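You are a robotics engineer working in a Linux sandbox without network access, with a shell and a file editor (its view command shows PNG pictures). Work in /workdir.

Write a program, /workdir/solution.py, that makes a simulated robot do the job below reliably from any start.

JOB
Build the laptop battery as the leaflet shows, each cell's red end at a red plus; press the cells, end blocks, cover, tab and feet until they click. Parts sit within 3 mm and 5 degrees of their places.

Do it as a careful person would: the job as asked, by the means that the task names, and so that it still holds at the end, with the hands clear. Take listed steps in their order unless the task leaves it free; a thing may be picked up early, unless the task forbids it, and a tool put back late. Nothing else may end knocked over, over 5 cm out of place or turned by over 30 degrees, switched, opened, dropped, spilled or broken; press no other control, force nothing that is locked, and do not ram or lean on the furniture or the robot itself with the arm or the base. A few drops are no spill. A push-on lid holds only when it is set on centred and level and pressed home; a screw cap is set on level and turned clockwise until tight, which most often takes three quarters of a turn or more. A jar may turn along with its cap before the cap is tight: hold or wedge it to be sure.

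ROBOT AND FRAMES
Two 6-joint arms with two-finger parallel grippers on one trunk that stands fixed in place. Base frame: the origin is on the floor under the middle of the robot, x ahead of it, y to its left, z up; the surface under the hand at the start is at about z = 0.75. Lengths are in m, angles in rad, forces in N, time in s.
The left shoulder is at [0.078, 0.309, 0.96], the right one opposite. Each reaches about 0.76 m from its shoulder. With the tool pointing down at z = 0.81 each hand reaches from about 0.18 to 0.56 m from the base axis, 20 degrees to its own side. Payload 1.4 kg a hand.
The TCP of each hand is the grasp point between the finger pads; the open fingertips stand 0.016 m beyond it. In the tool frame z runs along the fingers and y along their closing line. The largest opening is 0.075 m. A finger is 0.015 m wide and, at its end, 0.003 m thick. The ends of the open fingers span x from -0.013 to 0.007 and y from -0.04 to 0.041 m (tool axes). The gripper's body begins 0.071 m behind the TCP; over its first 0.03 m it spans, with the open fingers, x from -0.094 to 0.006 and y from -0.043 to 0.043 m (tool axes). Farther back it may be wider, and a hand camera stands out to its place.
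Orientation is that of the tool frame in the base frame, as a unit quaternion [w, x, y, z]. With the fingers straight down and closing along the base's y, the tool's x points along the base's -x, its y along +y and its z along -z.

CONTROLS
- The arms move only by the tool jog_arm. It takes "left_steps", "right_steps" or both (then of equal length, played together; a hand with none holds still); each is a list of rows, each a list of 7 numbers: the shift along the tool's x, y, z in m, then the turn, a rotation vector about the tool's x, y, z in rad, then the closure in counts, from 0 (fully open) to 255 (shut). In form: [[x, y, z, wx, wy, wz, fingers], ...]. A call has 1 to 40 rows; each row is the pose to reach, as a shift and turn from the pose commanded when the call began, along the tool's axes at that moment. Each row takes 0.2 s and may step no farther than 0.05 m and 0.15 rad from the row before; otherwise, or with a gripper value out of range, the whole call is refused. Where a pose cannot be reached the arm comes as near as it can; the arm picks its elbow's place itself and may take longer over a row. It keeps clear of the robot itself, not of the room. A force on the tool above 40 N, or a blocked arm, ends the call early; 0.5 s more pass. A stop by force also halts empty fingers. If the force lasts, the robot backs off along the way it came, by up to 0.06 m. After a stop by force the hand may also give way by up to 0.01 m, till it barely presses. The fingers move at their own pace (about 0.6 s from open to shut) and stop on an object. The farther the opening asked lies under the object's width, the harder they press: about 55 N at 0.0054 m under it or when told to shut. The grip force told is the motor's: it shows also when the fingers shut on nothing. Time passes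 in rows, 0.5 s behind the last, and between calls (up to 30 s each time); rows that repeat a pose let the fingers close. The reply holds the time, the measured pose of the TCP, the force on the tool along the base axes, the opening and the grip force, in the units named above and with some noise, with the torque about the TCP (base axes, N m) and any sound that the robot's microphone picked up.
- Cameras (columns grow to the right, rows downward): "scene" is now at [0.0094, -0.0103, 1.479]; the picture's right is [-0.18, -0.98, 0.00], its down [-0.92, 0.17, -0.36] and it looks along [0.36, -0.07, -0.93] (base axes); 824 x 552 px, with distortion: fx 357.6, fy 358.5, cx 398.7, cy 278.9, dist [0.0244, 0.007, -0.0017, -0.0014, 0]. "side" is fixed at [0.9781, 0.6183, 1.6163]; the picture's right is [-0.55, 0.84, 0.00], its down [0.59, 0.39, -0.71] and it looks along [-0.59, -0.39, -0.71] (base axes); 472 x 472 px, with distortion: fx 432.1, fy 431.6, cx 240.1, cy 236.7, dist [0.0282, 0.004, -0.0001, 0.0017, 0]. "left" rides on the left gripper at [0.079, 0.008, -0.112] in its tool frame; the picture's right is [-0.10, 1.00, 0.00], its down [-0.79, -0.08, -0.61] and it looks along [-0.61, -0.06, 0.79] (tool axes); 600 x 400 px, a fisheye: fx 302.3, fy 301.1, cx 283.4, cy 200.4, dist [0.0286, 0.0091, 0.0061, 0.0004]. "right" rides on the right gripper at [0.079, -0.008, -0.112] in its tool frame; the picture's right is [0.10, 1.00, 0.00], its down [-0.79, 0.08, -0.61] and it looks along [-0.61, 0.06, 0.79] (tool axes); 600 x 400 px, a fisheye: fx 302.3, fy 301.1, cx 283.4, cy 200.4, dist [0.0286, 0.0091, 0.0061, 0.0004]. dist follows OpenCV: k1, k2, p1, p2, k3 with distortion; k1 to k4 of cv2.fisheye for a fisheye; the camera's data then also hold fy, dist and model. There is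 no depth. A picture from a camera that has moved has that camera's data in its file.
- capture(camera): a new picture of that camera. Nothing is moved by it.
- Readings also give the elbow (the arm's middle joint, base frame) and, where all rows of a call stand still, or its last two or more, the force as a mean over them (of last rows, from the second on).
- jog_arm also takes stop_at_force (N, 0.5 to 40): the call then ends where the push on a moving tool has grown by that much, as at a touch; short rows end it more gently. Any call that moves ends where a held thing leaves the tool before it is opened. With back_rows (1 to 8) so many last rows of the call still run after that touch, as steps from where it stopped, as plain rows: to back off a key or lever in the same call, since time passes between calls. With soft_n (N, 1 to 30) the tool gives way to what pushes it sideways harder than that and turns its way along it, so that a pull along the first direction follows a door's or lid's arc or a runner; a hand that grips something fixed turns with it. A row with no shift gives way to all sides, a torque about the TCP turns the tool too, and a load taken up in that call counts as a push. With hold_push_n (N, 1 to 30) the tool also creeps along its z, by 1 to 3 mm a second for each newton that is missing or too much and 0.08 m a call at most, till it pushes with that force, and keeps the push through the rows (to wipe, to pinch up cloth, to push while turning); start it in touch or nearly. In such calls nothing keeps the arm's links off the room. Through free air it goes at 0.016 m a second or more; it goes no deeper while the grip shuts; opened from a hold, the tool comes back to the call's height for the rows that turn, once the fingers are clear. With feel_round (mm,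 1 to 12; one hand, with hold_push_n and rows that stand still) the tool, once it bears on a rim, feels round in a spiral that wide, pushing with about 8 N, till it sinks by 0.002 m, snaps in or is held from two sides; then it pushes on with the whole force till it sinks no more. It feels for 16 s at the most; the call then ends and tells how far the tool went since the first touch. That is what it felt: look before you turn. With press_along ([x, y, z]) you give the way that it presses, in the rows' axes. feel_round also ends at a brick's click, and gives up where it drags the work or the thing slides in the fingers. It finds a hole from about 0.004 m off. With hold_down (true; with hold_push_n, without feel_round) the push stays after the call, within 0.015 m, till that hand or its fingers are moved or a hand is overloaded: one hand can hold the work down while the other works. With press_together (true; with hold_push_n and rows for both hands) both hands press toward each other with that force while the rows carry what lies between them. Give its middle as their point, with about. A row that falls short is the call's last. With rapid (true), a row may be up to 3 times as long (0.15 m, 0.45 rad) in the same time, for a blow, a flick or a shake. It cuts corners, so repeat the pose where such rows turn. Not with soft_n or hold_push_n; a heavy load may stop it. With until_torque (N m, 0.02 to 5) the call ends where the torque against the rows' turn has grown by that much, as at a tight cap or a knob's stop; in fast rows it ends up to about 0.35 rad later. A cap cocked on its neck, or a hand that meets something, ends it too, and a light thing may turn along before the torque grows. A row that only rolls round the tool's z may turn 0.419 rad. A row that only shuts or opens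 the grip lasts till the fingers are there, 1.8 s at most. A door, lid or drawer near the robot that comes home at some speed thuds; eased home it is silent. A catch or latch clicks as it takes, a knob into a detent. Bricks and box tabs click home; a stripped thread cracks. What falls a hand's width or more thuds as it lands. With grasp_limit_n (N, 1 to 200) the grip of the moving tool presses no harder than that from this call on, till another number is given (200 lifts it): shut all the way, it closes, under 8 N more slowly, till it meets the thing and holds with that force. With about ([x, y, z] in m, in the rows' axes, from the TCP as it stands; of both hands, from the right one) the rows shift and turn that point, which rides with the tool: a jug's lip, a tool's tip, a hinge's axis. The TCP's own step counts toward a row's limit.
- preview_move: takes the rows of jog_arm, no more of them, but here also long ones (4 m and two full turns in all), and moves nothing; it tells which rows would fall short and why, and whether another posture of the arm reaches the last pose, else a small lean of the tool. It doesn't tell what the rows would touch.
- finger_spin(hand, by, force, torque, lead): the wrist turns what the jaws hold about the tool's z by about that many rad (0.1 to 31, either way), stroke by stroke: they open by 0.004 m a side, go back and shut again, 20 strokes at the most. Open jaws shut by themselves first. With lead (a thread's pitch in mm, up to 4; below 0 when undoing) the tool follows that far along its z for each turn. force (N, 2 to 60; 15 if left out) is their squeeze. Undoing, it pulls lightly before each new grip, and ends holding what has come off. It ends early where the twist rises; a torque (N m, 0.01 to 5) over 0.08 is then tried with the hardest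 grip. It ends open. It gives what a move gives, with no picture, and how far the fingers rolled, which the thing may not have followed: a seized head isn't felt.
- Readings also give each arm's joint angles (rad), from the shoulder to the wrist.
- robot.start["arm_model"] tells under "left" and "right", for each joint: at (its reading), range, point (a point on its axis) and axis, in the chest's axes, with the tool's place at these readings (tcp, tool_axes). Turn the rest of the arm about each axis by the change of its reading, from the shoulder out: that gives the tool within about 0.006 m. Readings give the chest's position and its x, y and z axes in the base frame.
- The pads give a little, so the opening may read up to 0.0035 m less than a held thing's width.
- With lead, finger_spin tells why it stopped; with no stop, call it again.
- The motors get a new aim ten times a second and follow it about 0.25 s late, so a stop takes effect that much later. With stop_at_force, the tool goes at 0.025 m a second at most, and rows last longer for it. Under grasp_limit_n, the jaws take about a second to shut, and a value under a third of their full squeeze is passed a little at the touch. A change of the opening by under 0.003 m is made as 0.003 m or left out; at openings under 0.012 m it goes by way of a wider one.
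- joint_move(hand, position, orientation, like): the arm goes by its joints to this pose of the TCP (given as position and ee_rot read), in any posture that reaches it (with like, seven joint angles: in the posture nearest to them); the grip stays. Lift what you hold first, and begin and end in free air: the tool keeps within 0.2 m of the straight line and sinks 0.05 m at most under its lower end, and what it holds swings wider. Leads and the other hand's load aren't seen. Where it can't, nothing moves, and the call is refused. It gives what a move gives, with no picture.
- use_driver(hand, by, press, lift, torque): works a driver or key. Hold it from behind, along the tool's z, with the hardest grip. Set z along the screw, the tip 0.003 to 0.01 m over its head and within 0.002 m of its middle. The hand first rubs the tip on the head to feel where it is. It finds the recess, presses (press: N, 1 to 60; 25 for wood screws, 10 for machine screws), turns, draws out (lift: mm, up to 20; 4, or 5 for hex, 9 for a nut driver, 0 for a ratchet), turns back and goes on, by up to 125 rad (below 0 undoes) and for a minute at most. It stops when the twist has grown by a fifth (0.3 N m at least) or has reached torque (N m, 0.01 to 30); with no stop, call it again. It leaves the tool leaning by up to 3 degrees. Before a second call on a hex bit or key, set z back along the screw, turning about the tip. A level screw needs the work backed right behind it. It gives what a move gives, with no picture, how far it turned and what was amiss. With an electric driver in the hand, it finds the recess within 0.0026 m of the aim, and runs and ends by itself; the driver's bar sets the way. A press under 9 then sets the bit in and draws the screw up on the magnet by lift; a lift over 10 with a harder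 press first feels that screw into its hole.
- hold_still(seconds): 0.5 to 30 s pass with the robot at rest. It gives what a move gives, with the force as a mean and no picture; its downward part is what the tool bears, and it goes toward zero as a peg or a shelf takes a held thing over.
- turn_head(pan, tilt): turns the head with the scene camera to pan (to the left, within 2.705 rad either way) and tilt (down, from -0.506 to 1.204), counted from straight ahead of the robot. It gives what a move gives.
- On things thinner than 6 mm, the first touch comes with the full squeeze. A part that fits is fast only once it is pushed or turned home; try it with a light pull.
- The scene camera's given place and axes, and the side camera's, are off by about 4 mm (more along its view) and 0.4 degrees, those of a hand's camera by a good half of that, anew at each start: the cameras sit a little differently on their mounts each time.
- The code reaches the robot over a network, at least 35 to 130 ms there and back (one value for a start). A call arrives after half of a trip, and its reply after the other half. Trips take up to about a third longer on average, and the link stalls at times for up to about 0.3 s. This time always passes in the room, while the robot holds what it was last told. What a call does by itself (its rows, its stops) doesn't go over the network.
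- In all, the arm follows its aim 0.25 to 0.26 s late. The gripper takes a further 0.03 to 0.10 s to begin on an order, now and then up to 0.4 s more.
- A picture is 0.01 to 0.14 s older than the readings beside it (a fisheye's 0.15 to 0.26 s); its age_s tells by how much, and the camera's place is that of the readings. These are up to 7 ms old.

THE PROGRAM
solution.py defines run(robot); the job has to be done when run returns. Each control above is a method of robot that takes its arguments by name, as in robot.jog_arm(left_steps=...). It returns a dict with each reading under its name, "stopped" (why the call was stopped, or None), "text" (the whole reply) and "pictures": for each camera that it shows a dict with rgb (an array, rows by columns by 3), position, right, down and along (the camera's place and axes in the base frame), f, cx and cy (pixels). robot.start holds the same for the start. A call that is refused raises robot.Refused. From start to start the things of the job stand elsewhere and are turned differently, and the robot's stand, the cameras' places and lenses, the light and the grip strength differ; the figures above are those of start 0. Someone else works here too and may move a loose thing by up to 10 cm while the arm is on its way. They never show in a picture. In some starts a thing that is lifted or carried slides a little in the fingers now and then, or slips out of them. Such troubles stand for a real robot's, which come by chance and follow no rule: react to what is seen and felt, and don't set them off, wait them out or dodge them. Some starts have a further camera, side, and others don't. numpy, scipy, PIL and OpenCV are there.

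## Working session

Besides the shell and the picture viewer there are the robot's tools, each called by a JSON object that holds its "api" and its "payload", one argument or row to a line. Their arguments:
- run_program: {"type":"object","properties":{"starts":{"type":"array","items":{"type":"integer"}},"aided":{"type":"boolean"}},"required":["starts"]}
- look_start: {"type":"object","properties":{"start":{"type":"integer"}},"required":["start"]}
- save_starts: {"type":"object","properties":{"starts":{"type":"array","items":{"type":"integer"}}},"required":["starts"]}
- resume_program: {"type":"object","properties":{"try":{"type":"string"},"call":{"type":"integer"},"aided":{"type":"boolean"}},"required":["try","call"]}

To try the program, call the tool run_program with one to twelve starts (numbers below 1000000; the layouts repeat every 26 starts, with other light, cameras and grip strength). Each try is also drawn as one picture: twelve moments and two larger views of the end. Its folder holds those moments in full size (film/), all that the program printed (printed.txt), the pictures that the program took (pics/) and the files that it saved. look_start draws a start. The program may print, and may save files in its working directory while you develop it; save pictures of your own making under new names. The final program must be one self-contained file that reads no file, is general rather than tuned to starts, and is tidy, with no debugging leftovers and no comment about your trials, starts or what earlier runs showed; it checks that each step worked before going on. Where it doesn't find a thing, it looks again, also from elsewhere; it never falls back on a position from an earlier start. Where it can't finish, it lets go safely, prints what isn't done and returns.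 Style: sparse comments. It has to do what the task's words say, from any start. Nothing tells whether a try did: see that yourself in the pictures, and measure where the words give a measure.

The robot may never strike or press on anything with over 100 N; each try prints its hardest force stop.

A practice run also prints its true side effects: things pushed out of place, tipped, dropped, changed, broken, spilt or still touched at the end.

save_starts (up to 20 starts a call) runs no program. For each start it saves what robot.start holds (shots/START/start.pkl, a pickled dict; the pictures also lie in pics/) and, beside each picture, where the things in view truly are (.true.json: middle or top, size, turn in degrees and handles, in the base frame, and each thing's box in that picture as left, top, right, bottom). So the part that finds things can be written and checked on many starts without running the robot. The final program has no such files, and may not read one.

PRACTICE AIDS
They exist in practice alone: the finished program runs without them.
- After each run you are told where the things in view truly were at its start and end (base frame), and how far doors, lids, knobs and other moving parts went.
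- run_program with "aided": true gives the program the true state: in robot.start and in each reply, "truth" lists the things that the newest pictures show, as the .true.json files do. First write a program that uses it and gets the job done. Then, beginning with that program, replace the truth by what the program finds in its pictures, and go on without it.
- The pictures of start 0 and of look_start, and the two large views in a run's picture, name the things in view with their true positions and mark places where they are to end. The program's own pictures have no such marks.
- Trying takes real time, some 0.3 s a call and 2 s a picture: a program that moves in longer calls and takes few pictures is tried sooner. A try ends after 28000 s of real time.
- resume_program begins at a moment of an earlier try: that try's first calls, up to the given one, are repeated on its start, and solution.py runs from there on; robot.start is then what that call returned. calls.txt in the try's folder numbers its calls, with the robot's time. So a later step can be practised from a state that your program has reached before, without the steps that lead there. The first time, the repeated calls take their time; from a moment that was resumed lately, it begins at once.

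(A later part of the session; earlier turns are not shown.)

View /workdir/tmp/a.png

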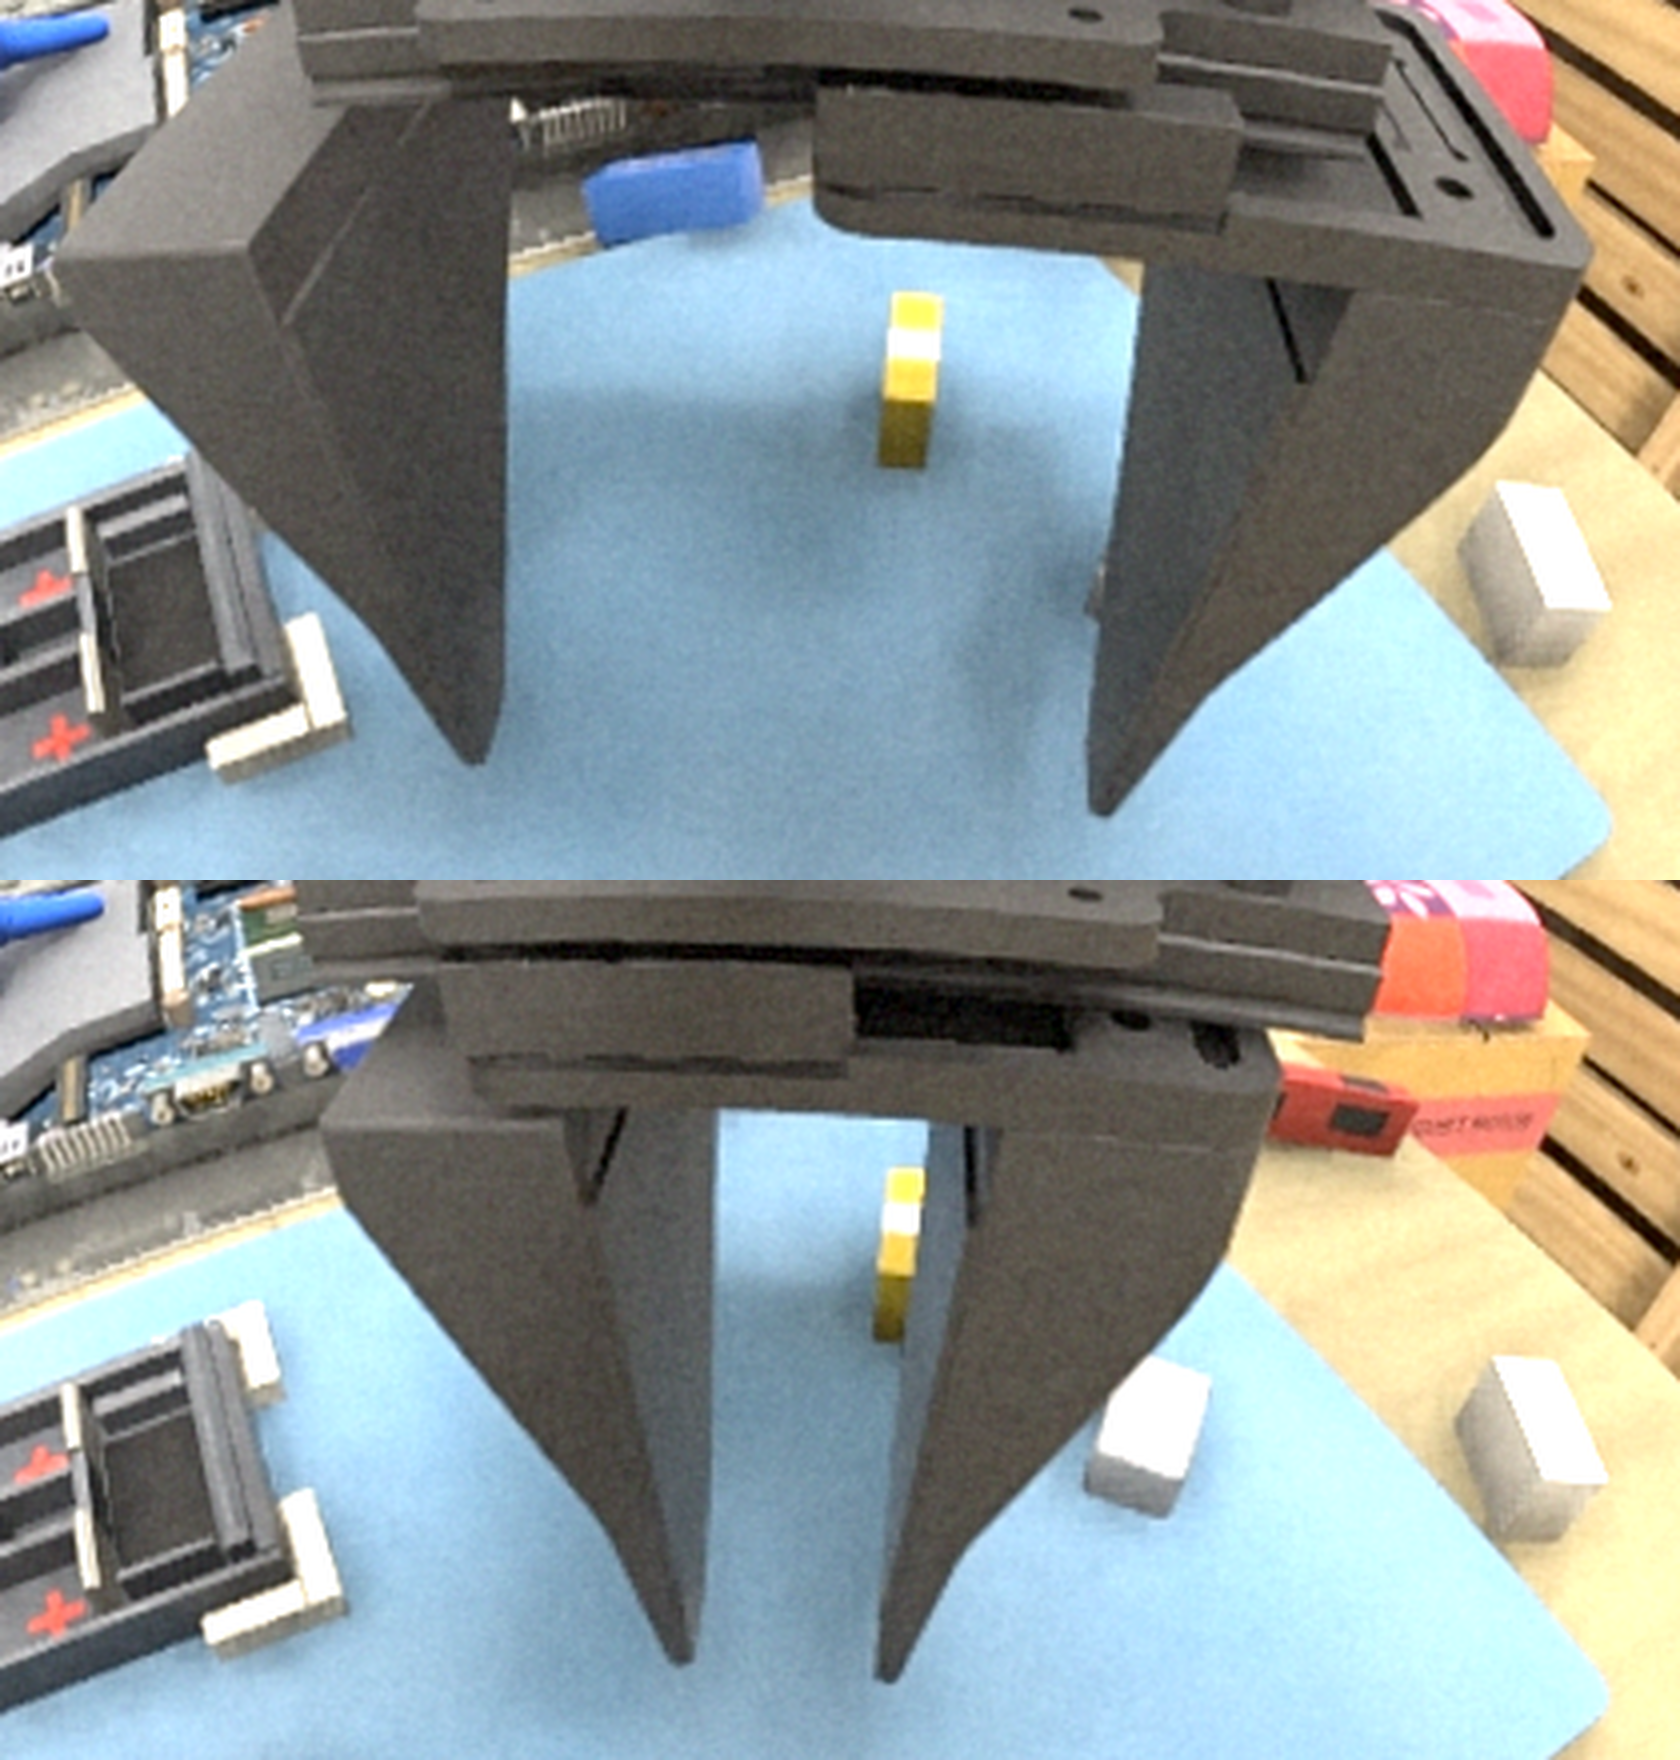

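```bash
cd /workdir && ls -la . src dev tmp | head -120
```

```text
.:
total 52
drwxr-xr-x  9 agent agent 4096 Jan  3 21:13 .
drwxr-xr-x 22 root  root  4096 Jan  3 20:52 ..
drwxr-xr-x  2 agent agent 4096 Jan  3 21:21 dev
drwxr-xr-x  2 agent agent 4096 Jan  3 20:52 pics
drwxr-xr-x  6 agent agent 4096 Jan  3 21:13 runs
drwxr-xr-x 34 agent agent 4096 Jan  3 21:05 shots
-rw-r--r--  1 agent agent 9081 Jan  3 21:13 solution.py
drwxr-xr-x  2 agent agent 4096 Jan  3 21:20 src
drwxr-xr-x  3 agent agent 4096 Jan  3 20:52 start0
drwxr-xr-x  2 agent agent 4096 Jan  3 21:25 tmp

dev:
total 44
drwxr-xr-x 2 agent agent 4096 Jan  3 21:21 .
drwxr-xr-x 9 agent agent 4096 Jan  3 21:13 ..
-rw-r--r-- 1 agent agent 1376 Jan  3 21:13 arm0.py
-rw-r--r-- 1 agent agent  805 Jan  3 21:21 ba.py
-rw-r--r-- 1 agent agent 1165 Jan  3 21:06 base0.py
-rw-r--r-- 1 agent agent 1073 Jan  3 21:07 cam.py
-rw-r--r-- 1 agent agent  807 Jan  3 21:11 crop.py
-rw-r--r-- 1 agent agent 2387 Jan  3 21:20 geo.py
-rw-r--r-- 1 agent agent 1047 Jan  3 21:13 logwrap.py
-rw-r--r-- 1 agent agent  657 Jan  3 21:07 mont.py
-rw-r--r-- 1 agent agent  432 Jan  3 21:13 rd.py

src:
total 32
drwxr-xr-x 2 agent agent 4096 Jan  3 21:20 .
drwxr-xr-x 9 agent agent 4096 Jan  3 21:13 ..
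-rw-r--r-- 1 agent agent 1725 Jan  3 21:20 10_math.py
-rw-r--r-- 1 agent agent 2513 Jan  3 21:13 20_kin.py
-rw-r--r-- 1 agent agent 3620 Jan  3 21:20 30_solid.py
-rw-r--r-- 1 agent agent 9397 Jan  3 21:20 50_vision.py

tmp:
total 243016
drwxr-xr-x 2 agent agent     4096 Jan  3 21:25 .
drwxr-xr-x 9 agent agent     4096 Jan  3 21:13 ..
-rw-r--r-- 1 agent agent     9081 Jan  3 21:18 S0.py
-rw-r--r-- 1 agent agent  3213319 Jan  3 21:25 a.png
-rw-r--r-- 1 agent agent  3368051 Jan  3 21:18 b.png
-rw-r--r-- 1 agent agent     5049 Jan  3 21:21 ba1.py
-rw-r--r-- 1 agent agent     5161 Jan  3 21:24 ba2.py
-rw-r--r-- 1 agent agent 73552898 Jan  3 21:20 cal.pkl
-rw-r--r-- 1 agent agent 73603115 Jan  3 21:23 cal2.pkl
-rw-r--r-- 1 agent agent 73603115 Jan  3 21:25 cal3.pkl
-rw-r--r-- 1 agent agent  4129199 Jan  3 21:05 m0.png
-rw-r--r-- 1 agent agent  4013578 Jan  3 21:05 m12.png
-rw-r--r-- 1 agent agent  4075265 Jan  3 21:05 m18.png
-rw-r--r-- 1 agent agent  3943829 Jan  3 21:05 m24.png
-rw-r--r-- 1 agent agent  1316701 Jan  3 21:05 m30.png
-rw-r--r-- 1 agent agent  3949256 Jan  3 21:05 m6.png
-rw-r--r-- 1 agent agent      429 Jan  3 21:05 mont.py
-rw-r--r-- 1 agent agent     1947 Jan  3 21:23 p.pkl
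-rw-r--r-- 1 agent agent     1947 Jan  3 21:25 p3.pkl
-rw-r--r-- 1 agent agent      551 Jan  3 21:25 t.py
-rw-r--r-- 1 agent agent     1033 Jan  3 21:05 tab.py
```

```bash
cd /workdir && cat src/10_math.py src/20_kin.py src/30_solid.py
```

```text
"""Builds the laptop battery of the leaflet with two arms.

Lengths are in mm. The work frame has its origin on the mat under the middle of the
shell: x runs along the shell toward the blue block, y away from the robot, z up.
"""
import copy
import itertools

import cv2
import numpy as np
from scipy import ndimage
from scipy.spatial import ConvexHull
from scipy.spatial.transform import Rotation

DEG = np.pi / 180
EX, EY, EZ = np.eye(3)


# ---------------------------------------------------------------- poses

def pose(shift=(0, 0, 0), turn=None):
    """A 4x4 pose from a shift and a rotation vector or matrix."""
    T = np.eye(4)
    T[:3, 3] = shift
    if turn is not None:
        T[:3, :3] = turn if np.ndim(turn) == 2 else cv2.Rodrigues(np.array(turn, float))[0]
    return T


def turned(axis, angle):
    return pose(turn=np.asarray(axis) * angle)


def raised(T, height):
    return pose((0, 0, height)) @ T


def inv(T):
    return np.linalg.inv(T)


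def apply(T, points):
    return np.asarray(points, float) @ T[:3, :3].T + T[:3, 3]


def unit(v):
    return v / np.maximum(np.linalg.norm(v, axis=-1, keepdims=True), 1e-9)


def norm(v):
    return np.linalg.norm(v, axis=-1)


def nudged(T, step):
    """T shifted and turned about its own origin, both along the outer axes."""
    return pose(T[:3, 3] + step[:3], pose(turn=step[3:])[:3, :3] @ T[:3, :3])


def offset(A, B):
    """The step for which nudged(B, step) is A."""
    return np.r_[A[:3, 3] - B[:3, 3], Rotation.from_matrix(A[:3, :3] @ B[:3, :3].T).as_rotvec()]


def spread(shift, turn_deg):
    """The covariance of a step with these standard deviations."""
    return np.diag(np.r_[np.ones(3) * shift, np.ones(3) * turn_deg * DEG] ** 2)


# ---------------------------------------------------------------- kinematics

UPPER_ARM, FOREARM, FOREARM_BEND, WRIST_LINK = 264.0, np.hypot(60, 245), np.arctan2(60, 245), 74.0
WRIST_TO_TCP = np.array([44.0, 0, 166.2])
JOINT_LOW = np.array([-2.5, -1.535, 0.30, -1.535, -1.535, -2.059])
JOINT_HIGH = np.array([2.5, 2.059, 3.054, 1.535, 1.535, 2.059])


class Chain:
    """One arm's kinematics in the base frame; the left arm's joints are mirrored onto the right's."""

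    def __init__(self, side):
        self.sign = 1 if side == "right" else -1
        self.root = np.array([60.0, -300.0 * self.sign, 960.0])

    def joints(self, reading):
        a, s = reading, self.sign
        return np.array([s * a[0], a[1], a[3], a[4], s * (a[5] - np.pi / 2), s * a[6]])

    def frames(self, q):
        links = (self.root, (20, 0, 0), (0, 0, UPPER_ARM), (-60, 0, 245), (0, 0, WRIST_LINK), (0, 0, 0))
        T, points, axes = np.eye(4), [], []
        for link, axis, angle in zip(links, (EZ, EY, EY, EY, EX, EZ), q):
            T = T @ pose(link, axis * angle)
            points.append(T[:3, 3])
            axes.append(T[:3, :3] @ axis)
        return T @ pose(WRIST_TO_TCP), np.array(points), np.array(axes)

    def forward(self, q):
        return self.frames(q)[0]

    def jacobian(self, q):
        T, points, axes = self.frames(q)
        return np.vstack([np.cross(axes, T[:3, 3] - points).T, axes.T])

    def inverse(self, T):
        """Joint angles for one pose or a stack of them; NaN where the arm is too short."""
        R = T[..., :3, :3]
        wrist = T[..., :3, 3] - R @ WRIST_TO_TCP - self.root
        q1 = np.arctan2(wrist[..., 1], wrist[..., 0])
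        c, s = np.cos(q1)[..., None], np.sin(q1)[..., None]
        ahead, aside = c * R[..., 0, :] + s * R[..., 1, :], c * R[..., 1, :] - s * R[..., 0, :]
        pitch = np.arctan2(ahead[..., 2], R[..., 2, 2]) % (2 * np.pi)
        out = np.hypot(wrist[..., 0], wrist[..., 1]) - 20 - WRIST_LINK * np.sin(pitch)
        up = wrist[..., 2] - WRIST_LINK * np.cos(pitch)
        cosine = (out ** 2 + up ** 2 - UPPER_ARM ** 2 - FOREARM ** 2) / (2 * UPPER_ARM * FOREARM)
        bend = np.arccos(np.where(np.abs(cosine) <= 1, cosine, np.nan))
        q2 = np.arctan2(out, up) - np.arctan2(FOREARM * np.sin(bend), UPPER_ARM + FOREARM * np.cos(bend))
        q3 = bend + FOREARM_BEND
        q5 = -np.arcsin(np.clip(aside[..., 2], -1, 1))
        return np.stack([q1, q2, q3, pitch - q2 - q3, q5, np.arctan2(aside[..., 0], aside[..., 1])], -1)


# ---------------------------------------------------------------- solids

class Solid:
    """A coloured convex body, used both to predict pictures and to keep clear of things."""

    def __init__(self, corners, colour):
        self.corners, self.colour = np.array(corners, float), colour
        hull = ConvexHull(self.corners)
        _, first, face = np.unique(hull.equations.round(4) + 0.0, axis=0, return_index=True, return_inverse=True)
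        self.normals, self.offsets = hull.equations[first, :3], hull.equations[first, 3]
        self.edges = np.array([[*np.delete(simplex, k), face[i], face[j]]
                               for i, simplex in enumerate(hull.simplices)
                               for k, j in enumerate(hull.neighbors[i]) if face[i] < face[j]])
        self.sharp = np.sum(self.normals[self.edges[:, 2]] * self.normals[self.edges[:, 3]], 1) < 0.5
        self.middle = self.corners.mean(0)
        self.radius = norm(self.corners - self.middle).max()

    def moved(self, T):
        new = copy.copy(self)
        new.corners, new.middle = apply(T, self.corners), apply(T, self.middle)
        new.normals = self.normals @ T[:3, :3].T
        new.offsets = self.offsets - new.normals @ T[:3, 3]
        return new

    def distance(self, points):
        return (self.normals @ points.T + self.offsets[:, None]).max(0)

    def edges_from(self, eye):
        front = (self.normals @ eye + self.offsets > 0)[self.edges[:, 2:]]
        return self.corners[self.edges[(front[:, 0] != front[:, 1]) | (front[:, 0] & self.sharp), :2]]


def box(x, y, z, colour=None):
    return Solid(list(itertools.product(x, y, z)), colour)


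def both(half, middle=0.0):
    return middle - half, middle + half


def rounded_box(x, y, z, cut, colour):
    ring = [*itertools.product(both(x), both(y - cut)), *itertools.product(both(x - cut), both(y))]
    return Solid([(*p, h) for p in ring for h in z], colour)


def rod(x, radius, colour):
    angles = np.arange(24) * np.pi / 12
    return Solid([(end, radius * np.cos(a), radius * np.sin(a)) for end in x for a in angles], colour)


def moved(solids, T):
    return [solid.moved(T) for solid in solids]


def cast(solids, eye, rays):
    """Depth, shaded colour (NaN where unknown) and index of the first solid on each ray."""
    depth, colour, index = np.full(len(rays), np.inf), np.full((len(rays), 3), np.nan), np.full(len(rays), -1)
    for i, solid in enumerate(solids):
        toward = solid.middle - eye
        near = np.flatnonzero(toward @ toward - (rays @ toward) ** 2 < solid.radius ** 2)
        if not len(near):
            continue
        slope = solid.normals @ rays[near].T + 1e-12
        reach = -(solid.normals @ eye + solid.offsets)[:, None] / slope
        entries = np.where(slope < 0, reach, -np.inf)
        enter = entries.max(0)
        hit = (enter > 0) & (enter < np.where(slope > 0, reach, np.inf).min(0)) & (enter < depth[near])
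        depth[near[hit]], index[near[hit]] = enter[hit], i
        shade = 0.6 + 0.4 * np.maximum(solid.normals[entries[:, hit].argmax(0), 2], 0)
        colour[near[hit]] = np.nan if solid.colour is None else shade[:, None] * solid.colour
    return depth, colour, index


def clearance(points, solids, enough=30.0):
    """The least distance of the points from the solids, negative inside, at most `enough`."""
    low, high = points.min(0), points.max(0)
    for solid in solids:
        if np.all(solid.corners.min(0) < high + max(enough, 0)) and np.all(solid.corners.max(0) > low - max(enough, 0)):
            enough = min(enough, solid.distance(points).min())
    return enough
```

```bash
cd /workdir && cat src/50_vision.py dev/geo.py dev/logwrap.py dev/rd.py dev/arm0.py
```

```text
# ---------------------------------------------------------------- vision

TONE_AXES = np.array([[1 / 3, 1 / 3, 1 / 3], [1.3, 0, -1.3], [-0.75, 1.5, -0.75]], np.float32)


def tone(rgb):
    """Log brightness, warmth and greenness: their differences do not depend on the light."""
    return np.log(rgb + 10) @ TONE_AXES.T


def told_pose(picture):
    axes = np.column_stack([picture["right"], picture["down"], picture["along"]])
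    return pose(np.array(picture["position"]) * 1000, Rotation.from_matrix(axes).as_matrix())


class View:
    """A picture, its lens and the camera's pose T."""

    def __init__(self, picture, T):
        self.rgb, self.T = np.asarray(picture["rgb"], np.float32), T
        self.focal = np.array([picture["f"], picture.get("fy", picture["f"])])
        self.centre = np.array([picture["cx"], picture["cy"]])
        self.lens = np.array(picture.get("dist", np.zeros(5)))
        self.fisheye = picture.get("model") == "fisheye"
        self.hidden = np.zeros(self.rgb.shape[:2], np.uint8)

    @property
    def eye(self):
        return self.T[:3, 3]

    def project(self, points):
        x, y, z = np.moveaxis((points - self.eye) @ self.T[:3, :3], -1, 0)
        k = self.lens
        if self.fisheye:
            r = np.maximum(np.hypot(x, y), 1e-9)
            angle = np.arctan2(r, z)
            scale = angle * np.polyval([*k[::-1], 1], angle ** 2) / r
            return np.stack([x * scale, y * scale], -1) * self.focal + self.centre
        x, y = np.clip([x, y] / np.maximum(z, 1e-6), -3, 3)
        r2 = x * x + y * y
        scale = np.polyval([k[4], k[1], k[0], 1], r2) + 2 * (k[2] * y + k[3] * x)
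        return np.stack([x * scale + k[3] * r2, y * scale + k[2] * r2], -1) * self.focal + self.centre

    def hide(self, solids, margin):
        """Marks the pixels that the solids cover."""
        self.hidden[:] = 0
        for solid in solids:
            ends = solid.corners[solid.edges[:, :2]]
            pixels = self.project(np.linspace(ends[:, 0], ends[:, 1], 5).reshape(-1, 3))
            cv2.fillConvexPoly(self.hidden, cv2.convexHull(np.clip(pixels, -3000, 3000).round().astype(np.int32)), 1)
        self.hidden = cv2.dilate(self.hidden, np.ones((2 * margin + 1,) * 2, np.uint8))

    def sample(self, pixels):
        """Colours at a 2-d array of pixels, and which of them are in clear view."""
        pixels = pixels.astype(np.float32)
        rgb = cv2.remap(self.rgb, pixels, None, cv2.INTER_LINEAR, borderMode=cv2.BORDER_REPLICATE)
        return rgb, cv2.remap(self.hidden, pixels, None, cv2.INTER_NEAREST, borderValue=1) == 0


class Outline:
    """Points on the visible edges of some solids, and the picture's profile across each."""

    def __init__(self, view, solids, others, pivot, cov, spacing):
        ends = np.concatenate([solid.edges_from(view.eye) for solid in solids])
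        along = ends[:, 1] - ends[:, 0]
        nearest = np.clip(np.sum((view.eye - ends[:, 0]) * along, 1) / norm(along) ** 2, 0, 1)
        distance = norm(ends[:, 0] + nearest[:, None] * along - view.eye)
        count = np.round(norm(along) * view.focal[0] / distance / spacing + 0.2).astype(int)
        edge = np.repeat(np.arange(len(ends)), count)
        share = (np.arange(len(edge)) - (np.cumsum(count) - count)[edge] + 0.5) / count[edge]
        points, along = ends[edge, 0] + share[:, None] * along[edge], unit(along[edge])
        pixels = view.project(points)
        tangent = unit(view.project(points + 0.1 * along) - pixels)
        cells = np.c_[pixels // (0.8 * spacing), np.abs(tangent[:, 0]) > 0.7]
        keep = np.unique(cells, axis=0, return_index=True)[1]
        keep = keep[np.all((pixels[keep] > 3) & (pixels[keep] < np.array(view.hidden.shape[::-1]) - 4), 1)]
        keep = keep[view.hidden[pixels[keep, 1].astype(int), pixels[keep, 0].astype(int)] == 0]

        sight = points[keep] - view.eye
        across = unit(np.cross(sight, along[keep]))
        aside = across * norm(sight)[:, None] * 1.2 / view.focal[0]
        depth, colour, _ = cast(solids + others, view.eye, unit(np.vstack([sight, sight - aside, sight + aside])))
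        depth, colour = depth.reshape(3, -1), tone(colour).reshape(3, -1, 3)
        step = colour[2] - colour[1]
        good = (depth[0] > norm(sight) - 0.7) & (depth.min(0) > norm(sight) - 12) & ~(norm(step) < 0.25)
        keep, across, self.step = keep[good], across[good], step[good]
        self.points, self.pixels, tangent = points[keep], pixels[keep], tangent[keep]
        self.count = len(keep)
        if not self.count:
            return
        normal = tangent[:, ::-1] * (-1, 1)
        gain = np.sum((view.project(self.points + 0.1 * across) - self.pixels) * normal, 1) / 0.1
        self.normal = normal * np.sign(gain)[:, None]
        self.jacobian = np.abs(gain)[:, None] * np.c_[across, np.cross(self.points - pivot, across)]
        sigma = np.sqrt(np.sum(self.jacobian @ cov * self.jacobian, 1))
        self.range = int(np.clip(3 * np.median(sigma), 3, 70)) + 4
        self.read_profiles(view, tangent)

    def read_profiles(self, view, tangent):
        self.offsets = np.arange(-self.range, self.range + 1)
        lines = self.pixels[:, None] + self.offsets[:, None] * self.normal[:, None]
        samples = [view.sample(lines + shift * tangent[:, None]) for shift in (-1, 0, 1)]
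        rgb = np.mean([s[0] for s in samples], 0)
        clear = ndimage.minimum_filter1d(samples[1][1], 5, axis=1)
        change = ndimage.correlate1d(tone(rgb), [-0.5, -0.5, 0, 0.5, 0.5], axis=1)
        size = norm(change) + 1e-6
        known = np.isfinite(self.step[:, :1])
        agree = np.where(known, np.maximum(np.sum(change * unit(self.step)[:, None], 2), 0) / size, 0.8)
        scale = np.where(known, 0.06 + 0.3 * norm(self.step)[:, None], 0.4)
        self.response = np.tanh(size * agree / scale) * agree ** 2 * clear
        self.slope = norm(ndimage.correlate1d(rgb, [-0.25, -0.75, 0, 0.75, 0.25], axis=1))

    def search(self, mean, cov):
        """The step, within the prior, that lays the most edge points on fitting edges."""
        rng, root = np.random.default_rng(0), np.linalg.cholesky(cov)
        rows = rng.permutation(self.count)[:350]
        centre, shape = np.zeros(6), np.eye(6) * 1.2
        for _ in range(7):
            trials = centre + rng.standard_normal((700, 6)) @ shape.T
            shifts = (mean + trials @ root.T) @ self.jacobian[rows].T
            width = max(np.median(shifts.std(0)) / 3, 0.7)
            wide = ndimage.maximum_filter1d(self.response[rows], 2 * int(width / 1.5) + 1, axis=1)
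            wide = np.pad(ndimage.gaussian_filter1d(wide, width, axis=1), ((0, 0), (1, 1)))
            columns = np.clip(np.round(shifts).astype(int) + self.range + 1, 0, 2 * self.range + 2)
            score = wide[np.arange(len(rows)), columns].mean(1) - 0.002 * np.sum(trials ** 2, 1)
            best = trials[np.argsort(-score)[:35]]
            centre, shape = best[:12].mean(0), np.linalg.cholesky(1.2 * np.cov(best.T) + 1e-6 * np.eye(6))
        return mean + root @ centre

    def nearest_edges(self, expected, slack):
        """For each profile the place and strength of the best edge near the expected place."""
        before, here, after = self.slope[:, :-2], self.slope[:, 1:-1], self.slope[:, 2:]
        places = self.offsets[1:-1] + np.clip(0.5 * (after - before) / (2 * here - before - after + 1e-6), -0.5, 0.5)
        strength = self.response[:, 1:-1] * ((here > before) & (here >= after))
        pick = np.arange(self.count), np.argmax(strength / (1 + ((places - expected[:, None]) / slack) ** 2), 1)
        return places[pick], strength[pick]

    def refine(self, mean, cov, slack):
        """Robust least squares: the step, its covariance and the share of the edges found."""
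        step, prior = np.zeros(6), np.linalg.inv(cov)
        for width in np.geomspace(slack, 0.9, 5):
            places, strength = self.nearest_edges(self.jacobian @ step, 1.5 * width)
            self.weight = strength / (1 + ((places - self.jacobian @ step) / width) ** 2) ** 2
            weighted = self.jacobian.T * self.weight / (0.5 + self.weight.sum() / 100)
            information = prior + weighted @ self.jacobian
            step = np.linalg.solve(information, prior @ mean + weighted @ places)
        found = strength * np.exp(-0.5 * (places - self.jacobian @ step) ** 2)
        return step, np.linalg.inv(information), found.mean()


class Fit:
    """A pose, its covariance, and how well and at how many points the picture bears it out."""

    def __init__(self, T, cov, score=0.0, count=0):
        self.T, self.cov, self.score, self.count = T, cov, score, count


def align(view, model, prior, cov, others=(), spacing=3.0, search=True):
    """Moves the model from its prior pose until its edges lie on those of the picture."""
    fit = Fit(prior, cov)
    for slack in ((None, 4.0, 1.5) if search else (3.0, 1.5)):
        outline = Outline(view, moved(model, fit.T), list(others), fit.T[:3, 3], cov * (slack is None), spacing)
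        if outline.count < 8:
            return Fit(prior, cov)
        if slack is None:
            fit = Fit(nudged(fit.T, outline.search(np.zeros(6), cov)), cov)
        else:
            step, after, score = outline.refine(offset(prior, fit.T), cov, slack)
            fit = Fit(nudged(fit.T, step), after, score, outline.count)
    return fit


import sys,pickle; sys.path+=['/workdir/dev']
from rd import *
for f in ('10_math','20_kin','30_solid','50_vision'): exec(open(f'/workdir/src/{f}.py').read())
np.set_printoptions(suppress=True,precision=2,linewidth=200)
MAT,WOOD,GREY,CREAM,RED=map(np.array,((85,125,160),(150,130,85),(58,58,63),(200,195,180),(170,45,40)))
def calpics():
    out=[]
    M=pose((433.2,61.8,760),EZ*-88.9*DEG)
    for i,e in enumerate(pickle.load(open('/workdir/runs/005_start2/log.pkl','rb'))):
        if i: 
            w,x,y,z=e['quat']; out.append(dict(id=f'5_{i}',side=e['side'],pic=e['pic'],q=Chain(e['side']).joints(e['q']),w=e['w']*1000,tool=inv(M)@pose(np.array(e['p'])*1000,Rotation.from_quat([x,y,z,w]).as_matrix())))
    for i,(n,kw,r) in enumerate(readlog(6)):
        if n!='capture': last=r; continue
        s=kw['camera']
        if s in('left','right'):
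            w,x,y,z=last[s+'_ee_rot']; out.append(dict(id=f'6_{i}',side=s,pic=r['pictures'][s],q=Chain(s).joints(last[s+'_joint angles']),w=last[s+'_grip_width']*1000,tool=inv(M)@pose(np.array(last[s+'_position'])*1000,Rotation.from_quat([x,y,z,w]).as_matrix())))
    for e in out: e['T0']=inv(M)@told_pose(e['pic'])
    return out
def crude(w):
    h=w/2
    return [Solid([(x,s*(h+y),z) for x,y,z in [(6,-2,17),(6,5,17),(-8,-2,17),(-8,5,17),(8,-2,-65),(8,32,-65),(-70,-2,-65),(-70,34,-65)]],None) for s in (1,-1)]+[box((-94,8),both(50),(-100,-66))]
def draw(view,solids,others=(),k=2,col=(0,255,255),im=None):
    if im is None: im=cv2.resize((255*(view.rgb[:,:,::-1]/255)**.75).astype(np.uint8),None,fx=k,fy=k,interpolation=cv2.INTER_CUBIC)
    o=Outline(view,list(solids),list(others),np.zeros(3),np.zeros((6,6)),1.5)
    for p in o.pixels:
        x,y=np.round((p+.5)*k-.5).astype(int); im[y,x]=col
    return im
def ortho(v,x,y,z,k=6,grid=10,gam=0.6):
    X,Y=np.meshgrid(np.arange(x[0],x[1],1/k),np.arange(y[1],y[0],-1/k))
    im=cv2.remap(v.rgb,v.project(np.stack([X,Y,X*0+z],-1)).astype(np.float32),None,cv2.INTER_CUBIC)
    im=(255*np.clip(im[:,:,::-1]/200,0,1)**gam).astype(np.uint8).copy()
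    for u in range(int(np.ceil(x[0]/grid))*grid,x[1],grid):
        c=int((u-x[0])*k); cv2.putText(im,str(u),(c-10,10),0,.35,(0,0,255))
        for w in range(int(np.ceil(y[0]/grid))*grid,y[1],grid):
            r=int((y[1]-w)*k); cv2.circle(im,(c,r),1,(0,255,255),-1); cv2.putText(im,str(w),(0,r+4),0,.35,(0,0,255))
    return im


# ======== development only ========
import pickle as _pk, time as _tm, traceback as _tb
class _Log:
    def __init__(s, robot):
        s._r = robot; s.start = robot.start; s.Refused = robot.Refused; s.n = 0
        s.f = open('log.pkl', 'wb'); s._put('start', {}, robot.start)
    def _put(s, name, kw, r):
        if isinstance(r, dict):
            r = dict(r); r['pictures'] = {c: dict(p, rgb=cv2.imencode('.png', p['rgb'])[1]) for c, p in (r.get('pictures') or {}).items()}
        _pk.dump((name, kw, r), s.f); s.f.flush()
    def __getattr__(s, name):
        def call(**kw):
            s.n += 1
            try: r = getattr(s._r, name)(**kw)
            except s.Refused as e:
                s._put(name, kw, 'REFUSED ' + str(e)); raise
            s._put(name, kw, r); return r
        return call
_run = run
def run(robot):
    global _LOG
    _LOG = _Log(robot); t = _tm.time(); c = _tm.process_time()
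    try: _run(_LOG)
    finally: print('calls', _LOG.n, 'real s', round(_tm.time() - t), 'cpu s', round(_tm.process_time() - c))
import pickle,cv2,glob
def rundir(n):
    return sorted(glob.glob(f'/workdir/runs/{int(n):03d}_*'))[0]
def readlog(n):
    out=[]
    with open(rundir(n)+'/log.pkl','rb') as f:
        while True:
            try: e=pickle.load(f)
            except Exception: break
            if isinstance(e[2],dict):
                for p in e[2]['pictures'].values(): p['rgb']=cv2.imdecode(p['rgb'],1)
            out.append(e)
    return out
class Arm0:
    def __init__(s,robot,side):
        s.r=robot;s.side=side;s.ch=Chain(side);s.g=0;s.read(robot.start);s.cmd=s.q.copy()
    def read(s,r):
        s.last=r; w,x,y,z=r[s.side+'_ee_rot']
        s.T=pose(np.array(r[s.side+'_position'])*1000,Rotation.from_quat([x,y,z,w]).as_matrix()); s.q=s.ch.joints(r[s.side+'_joint angles'])
    def jm(s,T):
        x,y,z,w=Rotation.from_matrix(T[:3,:3]).as_quat()
        s.read(s.r.joint_move(hand=s.side,position=(T[:3,3]/1000).tolist(),orientation=[float(w),float(x),float(y),float(z)])); s.cmd=s.ch.inverse(T)
    def rows(s,Ts,**kw):
        C=inv(s.ch.forward(s.cmd)); rows=[]
        for T in Ts:
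            D=C@T; rows.append((D[:3,3]/1000).tolist()+Rotation.from_matrix(D[:3,:3]).as_rotvec().tolist()+[s.g])
        s.read(s.r.jog_arm(**{s.side+'_steps':rows},**kw)); s.cmd=s.ch.inverse(Ts[-1])
    def ok(s,T):
        q=s.ch.inverse(T); return bool(np.all(q>JOINT_LOW+[0,0,.2,.05,.05,.05])&np.all(q<JOINT_HIGH-.05))
    def goq(s,q,hold=0,n=None,**kw):
        d=offset(s.ch.forward(q),s.ch.forward(s.cmd))
        n=n or int(max(norm(d[:3])/30,norm(d[3:])/.11,np.abs(q-s.cmd).max()/.11))+1
        s.rows([s.ch.forward(s.cmd+(q-s.cmd)*min(k/n,1)) for k in range(1,n+1+hold)],**kw)
    def go(s,T,hold=2):
        if not s.ok(T): return False
        s.goq(s.ch.inverse(T),hold); return True
DOWN=turned(EY,np.pi)
```

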